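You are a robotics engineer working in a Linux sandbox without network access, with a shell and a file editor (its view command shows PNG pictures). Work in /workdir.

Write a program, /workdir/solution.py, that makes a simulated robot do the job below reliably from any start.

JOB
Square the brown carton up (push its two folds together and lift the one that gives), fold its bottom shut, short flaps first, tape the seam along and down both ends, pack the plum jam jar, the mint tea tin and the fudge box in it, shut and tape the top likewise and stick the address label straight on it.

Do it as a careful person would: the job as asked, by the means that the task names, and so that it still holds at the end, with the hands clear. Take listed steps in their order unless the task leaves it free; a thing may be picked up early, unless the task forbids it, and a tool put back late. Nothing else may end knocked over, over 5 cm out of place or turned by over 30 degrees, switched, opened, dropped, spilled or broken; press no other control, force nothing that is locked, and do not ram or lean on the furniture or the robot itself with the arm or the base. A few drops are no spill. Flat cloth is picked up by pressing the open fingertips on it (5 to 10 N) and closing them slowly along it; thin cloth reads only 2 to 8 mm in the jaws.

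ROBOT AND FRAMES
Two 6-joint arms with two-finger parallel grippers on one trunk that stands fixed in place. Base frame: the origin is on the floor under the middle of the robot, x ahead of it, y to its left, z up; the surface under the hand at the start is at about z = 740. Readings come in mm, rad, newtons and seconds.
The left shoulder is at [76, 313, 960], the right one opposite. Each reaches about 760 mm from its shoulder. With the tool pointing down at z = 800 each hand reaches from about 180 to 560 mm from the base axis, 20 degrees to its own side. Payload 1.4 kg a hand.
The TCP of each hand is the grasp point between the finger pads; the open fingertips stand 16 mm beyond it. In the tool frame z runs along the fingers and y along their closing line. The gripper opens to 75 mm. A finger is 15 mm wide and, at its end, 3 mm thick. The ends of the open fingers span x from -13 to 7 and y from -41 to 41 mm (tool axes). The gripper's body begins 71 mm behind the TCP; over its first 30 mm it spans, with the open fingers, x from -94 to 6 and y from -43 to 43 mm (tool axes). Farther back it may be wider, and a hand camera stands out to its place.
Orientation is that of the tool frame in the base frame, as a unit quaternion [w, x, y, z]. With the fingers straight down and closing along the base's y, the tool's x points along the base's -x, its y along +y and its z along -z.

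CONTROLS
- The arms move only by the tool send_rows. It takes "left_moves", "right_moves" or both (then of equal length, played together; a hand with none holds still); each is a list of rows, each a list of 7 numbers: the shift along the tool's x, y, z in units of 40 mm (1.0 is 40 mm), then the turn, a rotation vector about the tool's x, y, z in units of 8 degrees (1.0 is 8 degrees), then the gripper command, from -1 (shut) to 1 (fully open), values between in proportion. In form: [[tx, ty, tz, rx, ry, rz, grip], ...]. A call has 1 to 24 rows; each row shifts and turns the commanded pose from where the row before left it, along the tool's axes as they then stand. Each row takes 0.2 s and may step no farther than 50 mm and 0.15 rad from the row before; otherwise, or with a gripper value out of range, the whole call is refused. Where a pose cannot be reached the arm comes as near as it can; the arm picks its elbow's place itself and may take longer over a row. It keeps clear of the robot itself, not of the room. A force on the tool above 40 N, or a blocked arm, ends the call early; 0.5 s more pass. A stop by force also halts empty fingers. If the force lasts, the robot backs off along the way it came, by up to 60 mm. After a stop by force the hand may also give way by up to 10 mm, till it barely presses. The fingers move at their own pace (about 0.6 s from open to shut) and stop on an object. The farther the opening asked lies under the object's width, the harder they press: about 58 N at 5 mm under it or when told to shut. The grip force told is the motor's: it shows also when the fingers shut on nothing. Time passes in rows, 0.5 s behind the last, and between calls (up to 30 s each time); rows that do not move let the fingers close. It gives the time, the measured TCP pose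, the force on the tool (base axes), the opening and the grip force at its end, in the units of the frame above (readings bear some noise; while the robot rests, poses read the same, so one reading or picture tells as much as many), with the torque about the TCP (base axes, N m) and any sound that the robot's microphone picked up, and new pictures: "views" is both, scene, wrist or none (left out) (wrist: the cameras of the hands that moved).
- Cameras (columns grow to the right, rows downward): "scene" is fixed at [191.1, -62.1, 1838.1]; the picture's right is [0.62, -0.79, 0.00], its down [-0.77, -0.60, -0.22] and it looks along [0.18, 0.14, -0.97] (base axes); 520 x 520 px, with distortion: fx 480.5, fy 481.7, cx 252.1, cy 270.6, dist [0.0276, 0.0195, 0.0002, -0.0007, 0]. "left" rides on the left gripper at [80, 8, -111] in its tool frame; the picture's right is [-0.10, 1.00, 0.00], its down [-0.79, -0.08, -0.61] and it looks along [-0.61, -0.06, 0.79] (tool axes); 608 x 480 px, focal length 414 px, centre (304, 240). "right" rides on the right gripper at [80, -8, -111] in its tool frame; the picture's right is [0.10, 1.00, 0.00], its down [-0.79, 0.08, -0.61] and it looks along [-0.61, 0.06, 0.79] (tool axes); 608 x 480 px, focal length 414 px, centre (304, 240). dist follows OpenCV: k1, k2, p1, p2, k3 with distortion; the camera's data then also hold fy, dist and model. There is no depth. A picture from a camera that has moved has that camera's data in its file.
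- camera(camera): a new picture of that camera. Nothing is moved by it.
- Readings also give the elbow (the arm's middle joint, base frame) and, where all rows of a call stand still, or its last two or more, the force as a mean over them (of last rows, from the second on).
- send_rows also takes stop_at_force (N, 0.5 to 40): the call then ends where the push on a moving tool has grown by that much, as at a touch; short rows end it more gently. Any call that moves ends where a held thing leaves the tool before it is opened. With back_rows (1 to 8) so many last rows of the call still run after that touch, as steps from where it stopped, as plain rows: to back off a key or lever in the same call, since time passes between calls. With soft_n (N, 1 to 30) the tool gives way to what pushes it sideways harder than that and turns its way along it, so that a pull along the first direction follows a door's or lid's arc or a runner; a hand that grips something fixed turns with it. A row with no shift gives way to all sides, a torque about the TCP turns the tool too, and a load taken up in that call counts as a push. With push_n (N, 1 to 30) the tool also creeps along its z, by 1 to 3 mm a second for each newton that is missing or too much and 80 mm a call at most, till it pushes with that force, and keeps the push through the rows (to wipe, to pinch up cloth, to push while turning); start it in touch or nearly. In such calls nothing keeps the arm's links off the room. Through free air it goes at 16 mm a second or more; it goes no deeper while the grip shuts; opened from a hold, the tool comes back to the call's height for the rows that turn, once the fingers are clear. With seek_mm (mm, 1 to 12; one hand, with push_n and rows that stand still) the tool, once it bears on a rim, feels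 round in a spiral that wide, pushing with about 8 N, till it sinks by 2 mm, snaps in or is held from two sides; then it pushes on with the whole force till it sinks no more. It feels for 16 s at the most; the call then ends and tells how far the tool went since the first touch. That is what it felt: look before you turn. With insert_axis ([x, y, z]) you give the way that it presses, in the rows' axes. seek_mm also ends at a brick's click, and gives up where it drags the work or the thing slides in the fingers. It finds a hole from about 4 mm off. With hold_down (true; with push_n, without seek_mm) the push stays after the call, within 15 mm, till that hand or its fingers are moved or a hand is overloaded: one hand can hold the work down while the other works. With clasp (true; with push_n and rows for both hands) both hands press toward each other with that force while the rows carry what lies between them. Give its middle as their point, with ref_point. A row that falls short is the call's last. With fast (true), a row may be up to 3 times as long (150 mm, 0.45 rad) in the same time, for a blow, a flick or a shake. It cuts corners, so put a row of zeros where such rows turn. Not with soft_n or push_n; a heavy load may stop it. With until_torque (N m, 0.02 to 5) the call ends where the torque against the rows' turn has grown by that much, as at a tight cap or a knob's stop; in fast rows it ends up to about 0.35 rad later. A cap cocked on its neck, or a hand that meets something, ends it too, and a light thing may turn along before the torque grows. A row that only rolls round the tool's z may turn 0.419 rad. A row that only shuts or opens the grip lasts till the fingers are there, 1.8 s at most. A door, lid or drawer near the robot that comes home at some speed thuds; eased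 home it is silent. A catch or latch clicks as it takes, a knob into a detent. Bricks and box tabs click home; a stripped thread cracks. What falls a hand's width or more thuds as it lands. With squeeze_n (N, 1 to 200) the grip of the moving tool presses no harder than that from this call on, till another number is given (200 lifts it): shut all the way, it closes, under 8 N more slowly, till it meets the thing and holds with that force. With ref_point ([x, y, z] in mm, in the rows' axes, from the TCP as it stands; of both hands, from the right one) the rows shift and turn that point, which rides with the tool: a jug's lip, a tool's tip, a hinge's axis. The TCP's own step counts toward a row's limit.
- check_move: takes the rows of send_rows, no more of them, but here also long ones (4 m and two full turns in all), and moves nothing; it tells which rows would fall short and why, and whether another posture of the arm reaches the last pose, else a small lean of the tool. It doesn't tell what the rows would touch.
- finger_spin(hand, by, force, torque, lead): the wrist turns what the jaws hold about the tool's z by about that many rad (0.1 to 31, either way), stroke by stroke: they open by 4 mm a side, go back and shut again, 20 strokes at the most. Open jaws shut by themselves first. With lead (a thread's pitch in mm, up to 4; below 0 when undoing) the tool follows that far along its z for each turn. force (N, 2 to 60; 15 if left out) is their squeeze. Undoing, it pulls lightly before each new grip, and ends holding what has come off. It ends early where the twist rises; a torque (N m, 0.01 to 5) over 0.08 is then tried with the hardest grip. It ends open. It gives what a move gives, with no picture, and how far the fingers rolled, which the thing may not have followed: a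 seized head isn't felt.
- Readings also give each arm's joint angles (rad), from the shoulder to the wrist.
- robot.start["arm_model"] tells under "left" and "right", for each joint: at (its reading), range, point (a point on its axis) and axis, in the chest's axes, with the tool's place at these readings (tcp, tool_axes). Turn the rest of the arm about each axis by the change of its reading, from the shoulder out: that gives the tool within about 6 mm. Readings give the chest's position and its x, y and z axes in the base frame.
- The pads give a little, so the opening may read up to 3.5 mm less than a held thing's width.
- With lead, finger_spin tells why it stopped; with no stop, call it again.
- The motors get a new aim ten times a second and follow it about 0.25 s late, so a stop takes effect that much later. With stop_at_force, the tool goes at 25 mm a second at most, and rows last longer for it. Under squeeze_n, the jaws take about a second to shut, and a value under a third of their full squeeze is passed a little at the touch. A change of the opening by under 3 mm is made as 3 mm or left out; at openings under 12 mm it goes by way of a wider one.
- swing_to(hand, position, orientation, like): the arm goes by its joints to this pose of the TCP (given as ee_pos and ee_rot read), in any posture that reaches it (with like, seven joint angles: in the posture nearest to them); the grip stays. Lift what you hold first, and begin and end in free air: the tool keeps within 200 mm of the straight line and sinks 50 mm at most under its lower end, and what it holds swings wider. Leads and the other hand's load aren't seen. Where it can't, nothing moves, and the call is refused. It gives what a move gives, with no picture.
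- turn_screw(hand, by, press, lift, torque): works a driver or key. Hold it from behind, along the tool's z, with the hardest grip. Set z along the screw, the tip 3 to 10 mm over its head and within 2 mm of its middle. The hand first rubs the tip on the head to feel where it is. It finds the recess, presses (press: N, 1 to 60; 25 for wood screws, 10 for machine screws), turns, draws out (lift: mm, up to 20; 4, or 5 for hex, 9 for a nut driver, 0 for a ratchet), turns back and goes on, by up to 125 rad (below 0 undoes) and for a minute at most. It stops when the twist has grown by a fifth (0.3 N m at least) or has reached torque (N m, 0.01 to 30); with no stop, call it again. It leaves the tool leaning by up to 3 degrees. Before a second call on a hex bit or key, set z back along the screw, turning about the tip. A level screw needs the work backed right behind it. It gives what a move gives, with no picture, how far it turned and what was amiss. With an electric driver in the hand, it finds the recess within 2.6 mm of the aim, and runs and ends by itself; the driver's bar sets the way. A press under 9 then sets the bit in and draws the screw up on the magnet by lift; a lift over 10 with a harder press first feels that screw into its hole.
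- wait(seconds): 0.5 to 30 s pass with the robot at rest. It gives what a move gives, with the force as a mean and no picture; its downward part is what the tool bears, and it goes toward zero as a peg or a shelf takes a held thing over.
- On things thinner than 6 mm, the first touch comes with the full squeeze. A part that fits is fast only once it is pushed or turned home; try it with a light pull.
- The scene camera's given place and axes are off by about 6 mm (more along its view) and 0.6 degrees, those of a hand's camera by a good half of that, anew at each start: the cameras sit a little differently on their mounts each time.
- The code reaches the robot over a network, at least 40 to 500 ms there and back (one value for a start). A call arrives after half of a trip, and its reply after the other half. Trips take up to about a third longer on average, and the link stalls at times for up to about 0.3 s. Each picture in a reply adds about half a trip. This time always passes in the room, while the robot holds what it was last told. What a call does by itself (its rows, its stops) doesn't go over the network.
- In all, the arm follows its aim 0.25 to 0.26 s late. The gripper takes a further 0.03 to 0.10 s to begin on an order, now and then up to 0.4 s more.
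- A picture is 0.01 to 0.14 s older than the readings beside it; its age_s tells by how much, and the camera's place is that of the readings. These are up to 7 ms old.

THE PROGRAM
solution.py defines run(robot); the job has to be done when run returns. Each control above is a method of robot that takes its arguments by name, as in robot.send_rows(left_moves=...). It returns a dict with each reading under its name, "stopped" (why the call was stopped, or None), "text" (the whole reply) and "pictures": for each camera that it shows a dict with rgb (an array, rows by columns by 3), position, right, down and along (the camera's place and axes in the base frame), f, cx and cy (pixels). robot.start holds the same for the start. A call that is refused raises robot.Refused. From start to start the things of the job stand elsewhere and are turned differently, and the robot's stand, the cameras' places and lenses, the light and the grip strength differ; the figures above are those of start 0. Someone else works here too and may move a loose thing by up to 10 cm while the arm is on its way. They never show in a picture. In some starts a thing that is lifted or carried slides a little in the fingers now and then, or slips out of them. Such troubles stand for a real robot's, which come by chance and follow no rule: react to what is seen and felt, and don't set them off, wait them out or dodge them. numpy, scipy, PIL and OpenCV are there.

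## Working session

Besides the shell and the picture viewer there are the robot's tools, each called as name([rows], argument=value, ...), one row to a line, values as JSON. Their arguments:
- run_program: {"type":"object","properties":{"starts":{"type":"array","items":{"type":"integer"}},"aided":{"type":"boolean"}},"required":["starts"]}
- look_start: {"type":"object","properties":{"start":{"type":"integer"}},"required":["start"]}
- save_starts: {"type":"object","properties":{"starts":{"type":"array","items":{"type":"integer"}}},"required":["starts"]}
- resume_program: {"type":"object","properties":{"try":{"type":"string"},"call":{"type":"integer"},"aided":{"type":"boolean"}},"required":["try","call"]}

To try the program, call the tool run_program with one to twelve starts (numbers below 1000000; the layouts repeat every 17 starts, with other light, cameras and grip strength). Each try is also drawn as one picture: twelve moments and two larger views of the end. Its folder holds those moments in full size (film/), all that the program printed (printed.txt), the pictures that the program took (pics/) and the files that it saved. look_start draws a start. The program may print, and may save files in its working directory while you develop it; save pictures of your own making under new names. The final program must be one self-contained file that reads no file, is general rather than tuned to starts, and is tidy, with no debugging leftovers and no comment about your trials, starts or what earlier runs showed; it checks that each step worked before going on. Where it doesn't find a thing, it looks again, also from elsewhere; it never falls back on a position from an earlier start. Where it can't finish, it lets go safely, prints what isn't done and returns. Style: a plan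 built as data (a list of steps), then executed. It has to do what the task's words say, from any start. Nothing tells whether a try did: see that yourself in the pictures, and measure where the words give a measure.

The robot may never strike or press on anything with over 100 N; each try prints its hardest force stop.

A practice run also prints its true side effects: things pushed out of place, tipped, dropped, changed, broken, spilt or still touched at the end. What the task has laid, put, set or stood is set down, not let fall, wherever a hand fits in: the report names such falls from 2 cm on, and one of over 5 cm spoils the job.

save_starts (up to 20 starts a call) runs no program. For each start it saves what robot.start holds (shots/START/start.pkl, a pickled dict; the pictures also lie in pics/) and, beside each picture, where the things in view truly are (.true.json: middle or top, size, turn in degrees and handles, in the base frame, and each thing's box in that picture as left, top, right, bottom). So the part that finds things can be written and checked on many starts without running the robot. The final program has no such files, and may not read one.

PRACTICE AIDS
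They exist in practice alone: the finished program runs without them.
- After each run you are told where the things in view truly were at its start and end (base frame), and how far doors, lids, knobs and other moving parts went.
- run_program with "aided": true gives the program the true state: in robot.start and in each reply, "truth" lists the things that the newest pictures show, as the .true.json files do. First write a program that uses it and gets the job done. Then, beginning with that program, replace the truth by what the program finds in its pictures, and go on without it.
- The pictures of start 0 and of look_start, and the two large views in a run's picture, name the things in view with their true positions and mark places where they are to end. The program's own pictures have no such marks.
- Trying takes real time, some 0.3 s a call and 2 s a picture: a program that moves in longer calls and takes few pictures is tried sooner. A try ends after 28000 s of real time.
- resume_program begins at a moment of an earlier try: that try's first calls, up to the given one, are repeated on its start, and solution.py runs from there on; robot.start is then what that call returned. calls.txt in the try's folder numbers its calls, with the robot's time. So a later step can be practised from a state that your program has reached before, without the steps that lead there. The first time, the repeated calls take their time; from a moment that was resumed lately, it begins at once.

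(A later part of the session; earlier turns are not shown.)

```bash
cd /workdir && cat src/kin.py src/cam.py src/body.py
```

```text
import collections
import contextlib
import itertools
import re

import cv2
import numpy as np
from scipy.ndimage import uniform_filter
from scipy.spatial.distance import cdist
from scipy.spatial.transform import Rotation

# ---------------------------------------------------------------- geometry (mm, degrees)

X, Y, Z = np.eye(3)
HANDS = ("left", "right")
OTHER = {"left": "right", "right": "left"}
FINGERS_DOWN = np.diag([-1.0, 1.0, -1.0])


class Failed(Exception):
    """A step could not be done."""


class Blocked(Failed):
    """No free way was found; nothing has moved."""


def can(plan, *args):
    with contextlib.suppress(Failed):
        plan(*args)
        return True
    return False


def vec(*a):
    return np.array(a, float)


def norm(v):
    return np.linalg.norm(v, axis=-1)


def unit(v):
    v = np.asarray(v, float)
    return v / norm(v)[..., None]


def sin(deg):
    return np.sin(np.radians(deg))


def cos(deg):
    return np.cos(np.radians(deg))


def bearing(v):
    return np.degrees(np.arctan2(v[1], v[0]))


def wrap(deg, period=360.0):
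    return (deg + period / 2) % period - period / 2


def about(k, rad):
    """Rotation matrices about the k-th axis."""
    c, s = np.cos(rad), np.sin(rad)
    i, j = (k + 1) % 3, (k + 2) % 3
    R = np.zeros(np.shape(rad) + (3, 3))
    R[..., k, k] = 1
    R[..., i, i] = R[..., j, j] = c
    R[..., i, j], R[..., j, i] = -s, s
    return R


def rx(deg):
    return about(0, np.radians(deg))


def ry(deg):
    return about(1, np.radians(deg))


def rz(deg):
    return about(2, np.radians(deg))


def rotvec(R):
    return np.degrees(Rotation.from_matrix(R).as_rotvec())


def from_rotvec(deg):
    return Rotation.from_rotvec(np.radians(deg)).as_matrix()


def pose(p=(0, 0, 0), R=np.eye(3)):
    p = np.asarray(p, float)
    T = np.zeros(np.broadcast_shapes(p.shape[:-1], R.shape[:-2]) + (4, 4))
    T[..., :3, :3], T[..., :3, 3], T[..., 3, 3] = R, p, 1
    return T


def flat(x, y, yaw=0.0, z=0.0):
    return pose(np.stack(np.broadcast_arrays(x, y, z), -1), rz(yaw))


def inv(T):
    return np.linalg.inv(T)


def apply(T, p):
    return np.asarray(p, float) @ T[:3, :3].T + T[:3, 3]


def shifted(T, d):
    return pose(T[..., :3, 3] + d, T[..., :3, :3])


def blend(A, B, s):
    return pose(A[:3, 3] * (1 - s) + B[:3, 3] * s,
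                A[:3, :3] @ from_rotvec(s * rotvec(A[:3, :3].T @ B[:3, :3])))


def gap(A, B):
    """Distance and angle between two poses."""
    return norm(A[:3, 3] - B[:3, 3]), norm(rotvec(A[:3, :3].T @ B[:3, :3]))


def turned(R):
    return pose((0, 0, 0), R)


def axes_zx(z, x):
    z = unit(z)
    x = unit(x - z * np.sum(x * z, -1, keepdims=True))
    return np.stack([x, np.cross(z, x), z], -1)


def down(yaw=0.0, lean=0.0, roll=0.0):
    """Fingers down; lean swings the tips towards yaw, roll turns the hand about its fingers."""
    return rz(yaw) @ ry(-np.asarray(lean)) @ rz(roll) @ FINGERS_DOWN


def grid(*values):
    """All combinations of the values, one array for each."""
    if min(map(len, values)) == 0:
        raise Failed("no way to do it is left")
    return np.array(list(itertools.product(*values)), float).T


def nearest(options, wish, scale=1.0):
    return options[np.argsort(norm((options - wish) * scale), kind="stable")]


# ---------------------------------------------------------------- arm model (joints in rad)

SIDE = {"left": -1.0, "right": 1.0}
LOW = vec(-2.583, -1.536, 0.035, -1.536, 0.035, -2.059)
HIGH = vec(3.019, 2.059, 3.054, 1.536, 3.107, 2.059)
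STIFFNESS = vec(80, 80, 80, 10, 10, 10)
UPPER, FORE, FORE_UP, WRIST, REACH, CRANK = 264.0, 245.0, 60.0, 74.0, 166.3, 44.0
TOOL_AT_ZERO = np.column_stack([-Z, Y, X])
BASE_SHIFT = {hand: np.zeros(3) for hand in HANDS}  # set by the calibration


def arm_base(hand):
    return vec(60.0, -300.0 * SIDE[hand], 960.0) + BASE_SHIFT[hand]


def chain(hand, q):
    """Tool pose, a point on each joint's axis, and each axis."""
    s, q = SIDE[hand], np.moveaxis(q, -1, 0)
    R1 = about(2, s * q[0])
    shoulder = arm_base(hand) + R1 @ (20.0 * X)
    elbow = shoulder + R1 @ about(1, q[1]) @ (UPPER * Z)
    pitch = q[1] + q[2] - np.pi / 2
    wrist = elbow + R1 @ about(1, pitch) @ vec(FORE, 0, FORE_UP)
    R4 = R1 @ about(1, pitch + q[3])
    centre = wrist + R4 @ (WRIST * X)
    R = R4 @ about(2, -s * (q[4] - np.pi / 2)) @ about(0, s * q[5]) @ TOOL_AT_ZERO
    across = R1[..., 1]
    points = np.stack([0 * centre + arm_base(hand), shoulder, elbow, wrist, centre, centre], -2)
    axes = np.stack([s * R1[..., 2], across, across, across, -s * R4[..., 2], s * R[..., 2]], -2)
    return pose(centre + R @ vec(CRANK, 0, REACH), R), points, axes


def fk(hand, q):
    return chain(hand, q)[0]


def ik(hand, T):
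    """Joint angles of the elbow-up posture; beyond reach the elbow comes out straight."""
    s, R = SIDE[hand], T[..., :3, :3]
    w = T[..., :3, 3] - R @ vec(CRANK, 0, REACH) - arm_base(hand)
    a = np.arctan2(w[..., 1], w[..., 0])
    M = about(2, -a) @ R @ TOOL_AT_ZERO.T
    pitch = np.arctan2(-M[..., 2, 0], M[..., 0, 0])
    pitch = pitch + 2 * np.pi * (pitch < -np.pi / 2)
    r = norm(w[..., :2]) - 20.0 - WRIST * np.cos(pitch)
    h = w[..., 2] + WRIST * np.sin(pitch)
    d, fore = np.hypot(r, h), np.hypot(FORE, FORE_UP)
    q2 = np.arctan2(r, h) - np.arccos(np.clip((UPPER**2 + d * d - fore**2) / (2 * UPPER * d), -1, 1))
    q3 = np.arccos(np.clip((d * d - UPPER**2 - fore**2) / (2 * UPPER * fore), -1, 1)) + np.arctan2(FORE_UP, FORE)
    return np.stack([s * a, q2, q3, pitch - q2 - q3 + np.pi / 2,
                     np.pi / 2 - s * np.arcsin(np.clip(M[..., 1, 0], -1, 1)),
                     s * np.arctan2(-M[..., 1, 2], M[..., 1, 1])], -1)


def margin(q):
    """How far the joints stand inside their ranges and the arm's stretch."""
    return np.minimum(np.minimum(q - LOW, HIGH - q).min(-1), q[..., 2] - 0.45)


def torques(hand, q, force, point):
    _, p, a = chain(hand, q)
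    lever = (np.asarray(point)[..., None, :] - p) / 1000.0
    return np.sum(a * np.cross(lever, np.asarray(force)[..., None, :]), -1)


def give(hand, T, direction):
    """By how many mm the fingertips yield to a newton."""
    return 1000 * np.sum(torques(hand, ik(hand, T), direction, T[..., :3, 3]) ** 2 / STIFFNESS, -1)


def loaded(hand, T, force, point=(-3.0, 0.0, 16.0)):
    """The aim with which the soft arm stands at T while it exerts force at a point of the tool."""
    q = ik(hand, T)
    return fk(hand, q + torques(hand, q, force, T[..., :3, :3] @ point + T[..., :3, 3]) / STIFFNESS)

# ---------------------------------------------------------------- cameras


JAW_OUTLINE = ((8, 18, 3), (-12, 18, 3), (8, -52, 24), (-96, -52, 24))


class View:
    """One picture with the camera that took it."""

    hand = tint = edges = None

    def __init__(self, pic):
        self.rgb = np.asarray(pic["rgb"])
        self.K = np.array([[pic["f"], 0, pic["cx"]], [0, pic.get("fy", pic["f"]), pic["cy"]], [0, 0, 1.0]])
        self.dist = np.array(pic.get("dist", np.zeros(5)), float)
        u, _, vt = np.linalg.svd(np.column_stack([pic["right"], pic["down"], pic["along"]]))
        self.T = pose(pic["position"], u @ vt)
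        self.mask = np.ones(self.rgb.shape[:2], np.uint8)  # 0 where the robot is in the way

    def mask_points(self, points):
        cv2.fillConvexPoly(self.mask, cv2.convexHull(self.project(points).astype(np.int32)), 0)

    def mask_jaws(self, opening, pad=4.0):
        for s in (1, -1):
            corners = [(x, s * (opening / 2 + y), z) for x, z, thick in JAW_OUTLINE for y in (-pad, thick + pad)]
            self.mask_points(apply(self.T @ inv(self.held), corners) - pad * self.T[:3, 1])
        self.mask[-105:] = 0

    def mask_balls(self, balls):
        for ball, (x, y, depth) in zip(balls, apply(inv(self.T), balls[:, :3])):
            if depth > 0.6 * np.hypot(x, y):
                radius = self.K[0, 0] * (ball[3] + 5) * norm(vec(x, y, depth)) / depth**2
                cv2.circle(self.mask, self.project(ball[:3]).astype(int).tolist(), int(radius), 0, -1)

    def project(self, pts):
        c = apply(inv(self.T), pts)
        z = np.maximum(c[..., 2], 1.0)
        x, y = c[..., 0] / z, c[..., 1] / z
        k1, k2, p1, p2, k3 = self.dist
        r2 = np.minimum(x * x + y * y, 1.5)
        g = 1 + r2 * (k1 + r2 * (k2 + r2 * k3))
        xd = x * g + 2 * p1 * x * y + p2 * (r2 + 2 * x * x)
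        yd = y * g + p1 * (r2 + 2 * y * y) + 2 * p2 * x * y
        return np.stack([self.K[0, 0] * xd + self.K[0, 2] - 0.5, self.K[1, 1] * yd + self.K[1, 2] - 0.5], -1)

    def rays(self, px):
        px = np.asarray(px, float)
        n = cv2.undistortPoints((px + 0.5).reshape(-1, 1, 2), self.K, self.dist).reshape(px.shape)
        return np.concatenate([n, np.ones(px.shape[:-1] + (1,))], -1) @ self.T[:3, :3].T

    def on_level(self, px, z):
        d = self.rays(px)
        return self.T[:3, 3] + d * ((z - self.T[2, 3]) / d[..., 2])[..., None]

    def sample(self, pts, img=None, border=0):
        px = self.project(pts).astype(np.float32)
        return cv2.remap(self.rgb if img is None else img, px[..., 0], px[..., 1], cv2.INTER_LINEAR,
                         borderValue=border)

# ---------------------------------------------------------------- shapes and clearance

TABLE = 740.0
OPEN = 75.0
TIP = vec(-3.0, 0.0, 16.0)
TOE = vec(5.0, 0.0, 15.0)  # the corner of the fingers' ends on the camera's side
FINGERTIP = np.array([  # x, y beyond the pad, z, radius
    [-10, 1.5, 13, 3], [4, 1.5, 13, 3], [-15, 3, 4, 4], [-6, 3, 4, 4], [3, 3, 4, 4]], float)
FINGER = np.array([
    [-22, 5, -7, 6], [-11, 5, -7, 6], [1, 5, -7, 6], [-33, 8, -21, 8], [-17, 8, -21, 8], [-1, 8, -21, 8],
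    [-50, 10, -37, 10], [-27, 10, -37, 10], [-3, 10, -37, 10], [-86, 12, -54, 13], [-60, 12, -54, 13],
    [-33, 12, -54, 13], [-6, 12, -54, 13], [3, 20, -54, 5], [3, 15, -38, 4]], float)
PALM = np.array([[x, y, -72, 15] for x in (-83, -46, -9) for y in (-31, 0, 31)]
                + [[x, y, -62, 6] for x in (-90, 2) for y in (-39, 39)] + [[-84, 0, -94, 16], [-44, 0, -105, 31], [-44, 0, -135, 31], [-44, 0, -168, 31]]
                + [[x, 0, -118, 7] for x in (0, 20, 40, 60)] + [[85, 0, -116, 18]], float)
N_TIP, N_FINGER = 2 * len(FINGERTIP), 2 * (len(FINGERTIP) + len(FINGER))
LINK_RADII = vec(38, 36, 30, 36, 36, 32, 32, 34, 38, 42, 48, 40, 40, 50, 50)
NOTHING = np.zeros((0, 4))


YAW, LEAN, TWIST = grid(range(-180, 180, 15), range(0, 91, 10), range(-180, 180, 20))
YAW, LEAN, TWIST = (a[(LEAN > 0) | (YAW == 0)] for a in (YAW, LEAN, TWIST))
ATTITUDES = down(YAW, LEAN, TWIST - YAW)


def tip_at(p, R):
    """The tool pose that puts the middle of the fingers' ends at p."""
    return pose(np.asarray(p, float) - R @ TIP, R)


def overhang(normal, R):
    """How far the corners of the shut fingers' ends stand out against a surface's normal."""
    return np.sum(np.abs(np.sum(R * normal[..., None], -2)) * vec(9, 3, 0), -1, keepdims=True)


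def touch_at(p, normal, R):
    """The tool pose in which the shut fingers' ends just touch a surface at p."""
    return tip_at(p + normal * overhang(normal, R), R)


def toes(p, towards, slant, lean, side):
    """Poses with the toe at p, the fingers' flat slanting towards a direction, and the fingers leaning across it."""
    R = axes_zx(towards * sin(slant)[:, None] - Z * cos(slant)[:, None], side[:, None] * np.cross(Z, towards)) @ ry(-lean)
    return pose(p - R @ TOE, R)


def hand_balls(opening):
    jaws = [(part + vec(0, opening / 2, 0, 0)) * vec(1, s, 1, 1) for part in (FINGERTIP, FINGER) for s in (1, -1)]
    return np.vstack(jaws + [PALM])


def placed(T, balls):
    p = balls[:, :3] @ np.swapaxes(T[..., :3, :3], -1, -2) + T[..., None, :3, 3]
    return np.concatenate([p, np.broadcast_to(balls[:, 3:], p.shape[:-1] + (1,))], -1)


def body(hand, q, opening, load=NOTHING):
    """Spheres round the fingertips, the fingers, the hand, the arm and the load, in this order."""
    T, p, a = chain(hand, q)
    p, a = np.moveaxis(p, -2, 0), np.moveaxis(a, -2, 0)
    ahead = -SIDE[hand] * a[4]
    pts = [p[4] + ahead * 50, p[4] + ahead * 72, (p[3] + p[4]) / 2, p[3] + a[3] * 15, p[3] - a[3] * 15]
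    pts += [p[3] + (p[2] - p[3]) * s for s in (0.15, 0.32, 0.5, 0.7, 0.85, 1.0)]
    pts += [p[2] + (p[1] - p[2]) * s for s in (0.3, 0.6, 1.0)] + [p[0] - 40 * Z]
    pts = np.stack(pts, -2)
    links = np.concatenate([pts, np.broadcast_to(LINK_RADII[:, None], pts.shape[:-1] + (1,))], -1)
    return np.concatenate([placed(T, hand_balls(opening)), links, placed(T, load)], -2)


def bulky(balls):
    """The robot keeps its arms' links farther from each other than they need to be."""
    return balls + np.interp(balls[..., 3:], (20, 30, 38, 42), (4, 10, 12, 28)) * vec(0, 0, 0, 1)


class Box:
    def __init__(self, T, size):
        self.T, self.half = T, np.asarray(size, float) / 2

    def bounds(self):
        return self.T[:3, 3] + np.outer((-1, 1), np.abs(self.T[:3, :3]) @ self.half)

    def beyond(self, points):
        return np.abs(self.T[:3, :3].T @ (points - self.T[:3, 3:])) - self.half[:, None]

    def distances(self, balls):
        """The gap to each ball; here the balls stand in columns."""
        d = self.beyond(balls[:3])
        return np.sqrt(np.sum(np.maximum(d, 0) ** 2, 0)) + np.minimum(d.max(0), 0) - balls[3]

    def crossings(self, start, d):
        return np.sort([(-self.half - start) / d, (self.half - start) / d], 0)

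    def hides(self, points, eye):
        d = (eye - points) @ self.T[:3, :3] + 1e-9
        near, far = self.crossings(apply(inv(self.T), points), d)
        return np.maximum(near.max(-1), 3 / norm(d)) < np.minimum(far.min(-1), 1)


class Cylinder(Box):
    def beyond(self, points):
        x, y, z = self.T[:3, :3].T @ (points - self.T[:3, 3:])
        return np.array([np.hypot(x, y), np.abs(z)]) - self.half[1:, None]

    def crossings(self, start, d):
        p, v = start[:, :2], d[:, :2]
        middle = -np.sum(p * v, 1) / np.sum(v * v, 1)
        width = np.sqrt(np.maximum((self.half[0] - 1) ** 2 - norm(p + middle[:, None] * v) ** 2, 0)) / norm(v)
        return np.stack([(middle - width, middle + width), super().crossings(start, d)[..., 2]], -1)


class Balls:
    def __init__(self, balls):
        self.balls = balls

    def bounds(self):
        return np.min(self.balls[:, :3] - self.balls[:, 3:], 0), np.max(self.balls[:, :3] + self.balls[:, 3:], 0)

    def distances(self, balls):
        gaps = cdist(self.balls[:, :3], balls[:3].T)
        gaps -= self.balls[:, 3:]
        return gaps.min(0) - balls[3]

    def hides(self, points, eye):
        d, centres = unit(points - eye), self.balls[:, :3] - eye
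        depth = np.clip(d @ centres.T, 0, norm(points - eye)[:, None] - 3)
        return (norm(centres - depth[..., None] * d[:, None]) < self.balls[:, 3]).any(-1)


class Mount(Box):
    """A part that carries the arms; their thick roots do not count against it."""

    def distances(self, balls):
        return super().distances(balls) + 500 * (balls[3] >= 40)


def standing(T, size, foot=TABLE):
    """A box that stands where T does."""
    return Box(pose((T[0, 3], T[1, 3], foot + size[2] / 2), T[:3, :3]), size)


def clearance(balls, shapes, far=50.0):
    """The least gap between each set of balls and the shapes, where it is under far."""
    columns = np.ascontiguousarray(balls.reshape(-1, 4).T)
    lows, highs = columns[:3] - columns[3] - far, columns[:3] + columns[3] + far
    lowest, highest, gaps = lows.min(1), highs.max(1), np.full(columns.shape[1], far)
    for shape in shapes:
        low, high = shape.bounds()
        if np.all(lowest < high) and np.all(highest > low):
            near = np.flatnonzero(np.all((lows < high[:, None]) & (highs > low[:, None]), 0))
            gaps[near] = np.minimum(gaps[near], shape.distances(columns[:, near]))
    return gaps.reshape(balls.shape[:-1]).min(-1)


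LATTICE = grid(np.linspace(-1, 1, 7), (-1, 1), np.linspace(-1, 1, 4)).T
CHEST = Mount(pose((50, 0, 834)), (224, 864, 66))
TRUNK = [CHEST, Box(pose((-35, 0, 1200)), (40, 40, 800)), *(Mount(pose((65, y, 935)), (110, 110, 150)) for y in (-300, 300))]
TABLETOP = Box(pose((500, 0, TABLE - 100)), (3000, 3000, 200))


# ---------------------------------------------------------------- paths

def between(a, b, step=0.04):
    return np.linspace(a, b, int(np.abs(b - a).max() / step) + 2)


def find_path(start, goal, room, rng):
    """Joint waypoints from start to goal; room tells for postures how much clearance they have to spare."""
    ends = np.minimum(room(np.array([start, goal])), 0) - 1.5

    def free(a, b):
        q = between(a, b)
        allowed = [slack * np.clip(1.5 - np.abs(q - end).max(1) / 0.25, 0, 1) for end, slack in zip((start, goal), ends)]
        return np.all(room(q) >= np.minimum(*allowed))

    trees = [[(start, None)], [(goal, None)]]
    path = [start, goal] if free(start, goal) else None
    for n in range(2500):
        if path:
            break
        grown, far = trees[n % 2], trees[1 - n % 2]
        aim = start + (goal - start) * rng.random() + rng.normal(0, 0.25 + n / 1500, 6) - vec(0, 0.2, 0.1, 0, 0, 0)
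        near = min(grown, key=lambda node: norm(node[0] - aim))
        aim = near[0] + (aim - near[0]) * min(1, rng.uniform(0.15, 0.9) / norm(aim - near[0]))
        aim = np.clip(aim, np.maximum(LOW, vec(-9, -9, 0.5, -9, -9, -9)) + 0.12, HIGH - 0.12)
        if not free(near[0], aim):
            continue
        grown.append((aim, near))
        meet = min(far, key=lambda node: norm(node[0] - aim))
        if free(aim, meet[0]):
            halves = [[], []]
            for half, node in zip(halves, (grown[-1], meet)[::-1 if n % 2 else 1]):
                while node:
                    half.append(node[0])
                    node = node[1]
            path = halves[0][::-1] + halves[1]
    if not path:
        raise Blocked("no free way for the arm")
    short = [path[0]]
    while len(path) > 1:
        path = path[next((k for k in range(len(path) - 1, 1, -1) if free(path[0], path[k])), 1):]
        short.append(path[0])
    return short
```

```bash
cd /workdir && cat src/arm.py src/carton.py
```

```text
# ---------------------------------------------------------------- moving the arms

FRICTION_LAG = np.radians([0.25, 0.55, 0.54, 0.45, 0.42, 0.32])
ROWS_PER_CALL = 24
CAMERA_PLACE = vec(80, 0, -111)
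SIGHT_ANGLE = 21.0
PARKED = vec(-0.52, -0.6, 2.0, 1.15, 0.87, -1.5)


class Arm:
    """One arm. Its aim and pose are true ones; its command is in terms of the motors' readings."""

    def __init__(self, hand, reply):
        self.hand = hand
        self.offset = np.zeros(6)
        self.mount = np.eye(4)
        self.trim = np.zeros(6)
        self.opening = OPEN
        self.unload()
        self.read(reply)
        self.halt()

    def unload(self):
        self.holds, self.load, self.weight = None, NOTHING, (0.0, np.zeros(3))

    def read(self, reply):
        self.reading = np.array(reply[self.hand + "_joint angles"])[[0, 1, 3, 4, 5, 6]]
        self.width = reply[self.hand + "_grip_width"]

    def halt(self):
        """After a stop the command is about where the arm stands."""
        self.command, self.aim, self.unsure = fk(self.hand, self.reading), self.pose, True
        self.heading = np.zeros(6)

    def recalibrate(self, offset, mount, shift):
        aim, command = ik(self.hand, self.aim) - self.offset, ik(self.hand, self.command)
        self.offset, self.mount, BASE_SHIFT[self.hand] = offset, mount, shift
        self.aim, self.command = fk(self.hand, aim + offset), fk(self.hand, command)

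    @property
    def q(self):
        return self.reading + self.offset

    @property
    def pose(self):
        return fk(self.hand, self.q)

    @property
    def tip(self):
        return apply(self.pose, TIP)

    def balls(self):
        return body(self.hand, self.q, self.width, self.load)

    def effort(self, point=TIP):
        """The force that the arm exerts at a point of the tool, from how far it trails its aim."""
        arms = np.array([torques(self.hand, self.q, f, apply(self.pose, point)) for f in np.eye(3)]).T
        weight = 1 / (STIFFNESS * FRICTION_LAG)
        lag = ik(self.hand, self.aim) - self.q
        return np.linalg.lstsq(arms * weight[:, None], lag * STIFFNESS * weight, rcond=None)[0]

    def weigh(self):
        weight, middle = self.weight
        self.weight = weight + np.clip(self.effort(middle)[2], -weight / 2, weight / 2), middle

    def learn(self, share):
        """In free air, take a share of what the joints fall short into the coming commands."""
        short = ik(self.hand, self.aim) - self.q
        if np.abs(short).max() < 0.06:
            self.trim = np.clip(self.trim + share * short, -0.06, 0.06)

    def rows(self, aims, openings):
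        """The rows that lead through the aims, leaning against the joints' friction."""
        rows = []
        for T, self.opening in zip(aims, openings):
            q = ik(self.hand, T)
            self.heading = np.clip(self.heading + (q - ik(self.hand, self.aim)) / 0.0015, -1, 1)
            sag = torques(self.hand, q, self.weight[0] * Z, apply(T, self.weight[1])) / STIFFNESS
            order = q - self.offset + self.heading * FRICTION_LAG + self.trim + sag
            command = fk(self.hand, np.clip(order, LOW + 0.01, HIGH - 0.01))
            command = blend(self.command, command, 1 / max(*(gap(self.command, command) / vec(49, 8.5)), 1))
            D = inv(self.command) @ command
            rows.append([*(D[:3, 3] / 40).tolist(), *(rotvec(D[:3, :3]) / 8).tolist(), 2 * self.opening / OPEN - 1])
            self.command, self.aim = command, T
        return rows


class Body:
    """Both arms, the cameras, and what is known to stand in the way."""

    def __init__(self, robot):
        self.robot = robot
        self.arms = {h: Arm(h, robot.start) for h in HANDS}
        self.things = {"table": [TABLETOP]}
        self.rng = np.random.default_rng(0)
        self.worth, self.moves = 0.0, 0
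        self.tints, self.scene_error = {}, np.eye(4)

    def call(self, name, **args):
        reply = getattr(self.robot, name)(**args)
        self.moves += name != "camera"
        if "left_joint angles" in reply:
            for arm in self.arms.values():
                arm.read(reply)
        return reply

    def shapes(self, but=()):
        return TRUNK + [s for name, parts in self.things.items() if name not in but for s in parts]

    def move(self, step=25.0, turn=6.0, hold=0, opening=None, ramp=False, squeeze=None, **paths):
        """Lead one hand or both straight through their poses; with ramp the opening changes in step with them."""
        paths = {h: np.reshape(p, (-1, 4, 4)) for h, p in paths.items()}
        aims = {h: [self.arms[h].aim] for h in paths}
        for k in range(len(next(iter(paths.values())))):
            n = int(max(np.max(gap(aims[h][-1], paths[h][k]) / vec(step, turn)) for h in paths) - 1e-3) + 1
            for h in paths:
                aims[h] += [blend(aims[h][-1], paths[h][k], i / n) for i in range(1, n + 1)]
        openings = {}
        for h in paths:
            shares = np.minimum(np.arange(1, len(aims[h]) + hold) / (len(aims[h]) - 1 if ramp else 1), 1)
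            openings[h] = self.arms[h].opening + shares * (0 if opening is None else opening - self.arms[h].opening)
            aims[h] = aims[h][1:] + aims[h][-1:] * hold
            if margin(ik(h, np.array(aims[h]))).min() < -0.1:
                raise Failed(f"the {h} arm cannot reach")
        extra = {"squeeze_n": squeeze} if squeeze else {}
        done = 0
        while done < len(aims[h]):
            rows = {h + "_moves": self.arms[h].rows(aims[h][done:done + ROWS_PER_CALL], openings[h][done:].tolist()) for h in paths}
            reply, played = self.call("send_rows", **rows, **extra), ROWS_PER_CALL
            if reply["stopped"] or opening is None and "out of reach" in reply["text"]:
                for h in paths:
                    self.arms[h].halt()
                slipped = re.search(r"row (\d+).*left the tool", reply["stopped"] or "")
                if not slipped:
                    raise Failed(reply["stopped"] or "the arm fell short of its way")
                for arm in (self.arms[h] for h in paths if self.arms[h].holds):
                    what = arm.holds
                    arm.unload()
                    raise Failed(f"the {what} slipped out of the fingers")
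                played = int(slipped[1])
            done += played

    def grasp(self, hand, narrowest, widest, what, away, squeeze=200):
        """Shut the hand on a thing of a known width; having missed it, open and go away."""
        arm, opening = self.arms[hand], self.arms[hand].opening
        if not (can(self.grip, hand, 0, squeeze) and narrowest < arm.width < widest):
            self.release(hand, opening, away)
            raise Failed(f"the fingers missed the {what}")
        arm.holds = what
        self.things.pop(what, None)

    def holder(self, what):
        return next((hand for hand in HANDS if self.arms[hand].holds == what), None)

    def grip(self, hand, opening, squeeze=200):
        arm, before = self.arms[hand], np.inf
        self.move(opening=opening, squeeze=squeeze, hold=1, **{hand: arm.aim})
        while squeeze < 200 and arm.width < before - 1:
            before = arm.width
            self.call("wait", seconds=0.5)
        return arm.width

    def release(self, hand, opening, *away):
        """Open the hand and withdraw it. Opening under load shifts the command, so it is set anew afterwards."""
        arm = self.arms[hand]
        arm.unload()
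        self.move(hold=1, **{hand: arm.aim})
        self.grip(hand, opening)
        self.move(step=20, **{hand: away})
        self.swing(hand, ik(hand, arm.aim))

    def ease(self, **goals):
        """In free air, go in stages, each of which makes up for what the one before fell short."""
        starts = {h: self.arms[h].aim for h in goals}
        for share in (0.45, 0.75, 1):
            self.move(step=10, hold=1, **{h: blend(starts[h], T, share) for h, T in goals.items()})
            for h in goals:
                self.arms[h].learn(0.7)

    def swing(self, hand, q):
        """Go by the joints, which also makes the command exactly known."""
        arm = self.arms[hand]
        order = np.clip(q - arm.offset, LOW + 0.05, HIGH - 0.05)
        T = fk(hand, order)
        self.call("swing_to", hand=hand, position=(T[:3, 3] - BASE_SHIFT[hand]).tolist(),
                  like=np.insert(order, 2, 0).tolist(),
                  orientation=np.roll(Rotation.from_matrix(T[:3, :3]).as_quat(), 1).tolist())
        arm.command, arm.aim, arm.unsure = T, fk(hand, order + arm.offset), False

    def room(self, hand, q, opening, but=(), touching=(), holding=(), load=None, other=None, near=(), avoid=()):
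        """The clearance of postures from the things, the other arm and the shapes to avoid.

        The fingers may be holding some things, and their tips touching some things and the shapes in near.
        """
        balls = body(hand, q, opening, self.arms[hand].load if load is None else load)
        shapes = [*self.shapes((*but, *touching, *holding)), *avoid]
        arms = [] if "arm" in but else [Balls(bulky(self.arms[OTHER[hand]].balls() if other is None else other))]
        lean = balls[..., N_TIP:, :].copy()
        lean[..., :N_FINGER - N_TIP, 3] -= 9
        return np.min([clearance(balls, shapes), clearance(bulky(balls), arms),
                       clearance(lean, [*near, *(s for n in touching for s in self.things[n])]),
                       clearance(balls[..., N_FINGER:, :], [s for n in holding for s in self.things[n]])], 0)

    def travel(self, hand, T, opening=None, but=(), step=40.0):
        """Go to a pose by a free way."""
        arm = self.arms[hand]
        widths = {arm.width, arm.width if opening is None else opening}
        start = ik(hand, arm.aim)
        path = find_path(start, ik(hand, T),
                         lambda q: np.min([self.room(hand, q, w, but) for w in widths], 0) - 18, self.rng)
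        q = np.vstack([between(a, b, 0.02)[1:] for a, b in zip(path, path[1:])])
        poses, aims = fk(hand, q), [arm.aim]
        for A, B in zip(poses, poses[1:]):
            if np.max(gap(aims[-1], B) / vec(step, step / 6)) > 1:
                aims.append(A)
        self.move(step=42, turn=7, hold=1, opening=opening, **{hand: aims[1:] + [T]})
        if not arm.unsure:
            arm.learn(0.6)
        elif self.room(hand, arm.q, arm.width) > 15:
            self.swing(hand, ik(hand, T))

    def look(self, camera):
        """A picture of a hand's camera or of the scene's, placed where the camera truly is."""
        view = View(self.call("camera", camera=camera)["pictures"][camera])
        view.tint = self.tints.get(camera)
        if camera in HANDS:
            arm = self.arms[camera]
            view.hand, view.reading = camera, arm.reading
            view.held = inv(shifted(fk(camera, arm.reading), -BASE_SHIFT[camera])) @ view.T
            view.T = arm.pose @ view.held @ arm.mount
            view.mask_jaws(arm.width)
        else:
            view.T = self.scene_error @ view.T
            view.mask_points(apply(CHEST.T, LATTICE * CHEST.half))
        for hand in set(HANDS) - {camera}:
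            view.mask_balls(body(hand, self.arms[hand].q, self.arms[hand].width))
        return view

    def choose(self, hand, paths, opening, cost=0.0, want=15.0, also=None, avoid=None, push=None, **how):
        """Of the paths (options by poses) the one that the arm does with most to spare, and its worth.

        The worth is 0 less the cost where there is plenty of reach and room, and under -5 where either is lacking.
        For each pose, also may list shapes that only the fingertips are to touch, and avoid those that nothing is to.
        The aims that make the hand push with a force have to keep off the robot itself, too.
        """
        q = ik(hand, paths)
        reach = margin(q - self.arms[hand].offset).min(-1)
        hope = np.minimum(reach, 0.3) / 0.3 - 1 - cost - 10 * (reach < 0.09)
        order, best = np.argsort(-hope), (None, -5.01)
        for part in np.array_split(order, len(order) // 250 + 1):
            worth = hope[part]
            for k in np.argsort(np.arange(q.shape[1])[::-1] % 3, kind="stable"):
                part, worth = part[worth > best[1]], worth[worth > best[1]]
                if len(part):
                    room = self.room(hand, q[part, k], opening, near=also[k] if also else (), avoid=avoid[k] if avoid else (), **how)
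                    worth = np.minimum(worth, hope[part] + 2 * np.minimum(room, want) / want - 2 - 5 * (room < 0))
            if len(part) and push is not None:
                aims = ik(hand, loaded(hand, paths[part], push))
                worth -= 6 * ((clearance(body(hand, aims, opening), TRUNK) < 8) | (margin(aims) < 0)).any(1)
            if len(part):
                best = max(best, (part[worth.argmax()], worth.max()), key=lambda option: option[1])
        return best

    def best(self, hand, paths, *args, **how):
        k, worth = self.choose(hand, paths, *args, **how) if len(paths) else (None, -9)
        if worth < -5:
            raise Failed(f"no room or reach for the {hand} hand")
        self.worth += worth
        return paths[k]

    def best_of(self, plan, options, enough=None):
        """Of the plans that can be made for the options (or of the first so many), the one with most to spare."""
        before, rated = self.worth, []
        for option in options:
            self.worth = before
            with contextlib.suppress(Failed):
                made = plan(*option)
                rated.append((self.worth, made))
            if len(rated) == enough:
                break
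        if not rated:
            raise Failed("no room or reach for the hands")
        self.worth, made = max(rated, key=lambda option: option[0])
        return made

    def best_place(self, places, plan, enough=12):
        return self.best_of(lambda *place: (plan(vec(*place)), vec(*place)), places, enough)[1]

    def feel_down(self, **poses):
        """Set the fingertips down from above their poses; gives the poses at the height where they landed."""
        self.ease(**{h: shifted(T, 8 * Z) for h, T in poses.items()})
        self.move(step=4, hold=1, **{h: [T, loaded(h, shifted(T, -2 * Z), -2.5 * Z, TOE)] for h, T in poses.items()})
        return {h: shifted(T, Z * (apply(self.arms[h].pose, TOE) - apply(T, TOE))) for h, T in poses.items()}

    def look_at(self, hand, target, distance, yaw=None, dip=55.0, roll=0.0, but=()):
        """A picture of the target from about that far, looking along yaw and down by dip."""
        opening = self.arms[hand].opening if self.arms[hand].holds else OPEN
        if yaw is None:
            yaw = bearing(target - arm_base(hand))
        far, turn, tilt, twist = grid((0.85, 1, 1.2), range(-60, 61, 15), range(-24, 25, 12), range(-60, 61, 30))
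        R = down(yaw + turn, 90 - dip - tilt, roll + twist) @ ry(SIGHT_ANGLE)
        sight = down(yaw + turn, 90 - dip - tilt)[:, :, 2]
        eye = target - sight * (distance * far)[:, None]
        poses = pose(eye - R @ CAMERA_PLACE, R)
        line = np.linspace(eye, target, 8, axis=1)[:, :-1]
        hidden = clearance(np.insert(line, 3, 50, -1), [Balls(self.arms[OTHER[hand]].balls())]) < 0
        cost = np.abs(turn) / 90 + np.abs(tilt) / 50 + np.abs(twist) / 100 + 2 * np.abs(far - 1) + 2 * hidden
        T, = self.best(hand, poses[:, None], opening, cost, want=35, but=but)
        self.travel(hand, T, opening, but)
        return self.look(hand)

    def park(self, hand):
        """Take a hand out of the way, to where its camera still sees the work."""
        if np.abs(self.arms[hand].q - PARKED).max() > 0.06 or self.arms[hand].opening:
            self.travel(hand, fk(hand, PARKED), 0)

    def reach(self, poses, opening):
        """Bring both hands to their poses, first the one whose way is free."""
        openings = opening if isinstance(opening, dict) else dict.fromkeys(poses, opening)
        try:
            for hand, T in poses.items():
                self.travel(hand, T, openings[hand])
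        except Blocked:
            self.park(list(poses)[-1])
            for hand, T in poses.items():
                self.travel(hand, T, openings[hand])

    def need_room(self, boxes, spare, but=()):
        points = np.vstack([apply(b.T, LATTICE * b.half) for b in boxes])
        room = clearance(np.c_[points, np.zeros(len(points))], self.shapes(("table", "carton", *but)))
        if room < spare:
            raise Failed("no room for the carton")
        self.worth += min(room, 40) / 40 - 1

    def need_table(self, *points):
        if min(cv2.pointPolygonTest(self.table, (p[0], p[1]), True) for p in points) < 12:
            raise Failed("too near the table's edge")

# ---------------------------------------------------------------- the carton's shape

LONG, SHORT, BOARD, FLAP = 220.0, 150.0, 3.5, 76.0
WALL_LENGTH = vec(LONG, SHORT, LONG, SHORT)
HALF_DEPTH = vec(50.5, 47.0, 50.5, 47.0)
LYING = np.column_stack([-Y, Z, -X])


def panel_frames(shear, flaps):
    """Frames of the four walls, then of the upper and the lower flaps: x along the hinge, y inward, z outward."""
    shear, flaps = np.asarray(shear, float)[..., None], np.asarray(flaps, float)
    across = vec(-1, 0, 1, 0) * SHORT / 2
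    walls = flat(vec(0, 1, 0, -1) * LONG / 2 + across * cos(shear), across * sin(shear),
                 vec(0, 0, 180, 180) + vec(0, 1, 0, 1) * shear)
    upper = walls @ pose(HALF_DEPTH[:, None] * Z, rx(-flaps[..., :4]))
    lower = walls @ turned(ry(180)) @ pose(HALF_DEPTH[:, None] * Z, rx(-flaps[..., 4:]))
    return np.concatenate(np.broadcast_arrays(walls, upper, lower), -3)


def lying_pose(place, shear):
    """The carton's frame when it lies on the wall whose middle is at place (x, y, yaw), its bottom to the robot."""
    offset = np.stack(np.broadcast_arrays(0.0, -SHORT / 2 * cos(shear), TABLE + BOARD + SHORT / 2 * sin(shear)), -1)
    return flat(*place) @ pose(offset, LYING)


class Carton:
    """Walls 0 and 2 are the long ones. Flaps 0 to 3 are at the end being worked on; 0 degrees is open, 90 shut."""

    def __init__(self, T, shear=90.0, flaps=(0,) * 8):
        self.T, self.shear, self.flaps = T, shear, np.array(flaps, float)

    @property
    def taped(self):
        return self.flaps[4:].min() > 60

    def frames(self):
        return self.T @ panel_frames(self.shear, self.flaps)

    def shapes(self, but=()):
        parts = [((0, -BOARD / 2, 0), (a, BOARD, 2 * h)) for a, h in zip(WALL_LENGTH, HALF_DEPTH)]
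        parts += [((0, -BOARD / 2, FLAP / 2), (a - 2 * BOARD, BOARD, FLAP)) for a in np.tile(WALL_LENGTH, 2)]
        return [Box(F @ pose(p), size) for k, (F, (p, size)) in enumerate(zip(self.frames(), parts)) if k not in but]

    def base(self):
        """Place (x, y, yaw) of the wall that the lying carton rests on."""
        return vec(*self.frames()[0, :2, 3], bearing(-self.T[:3, 2]))
```

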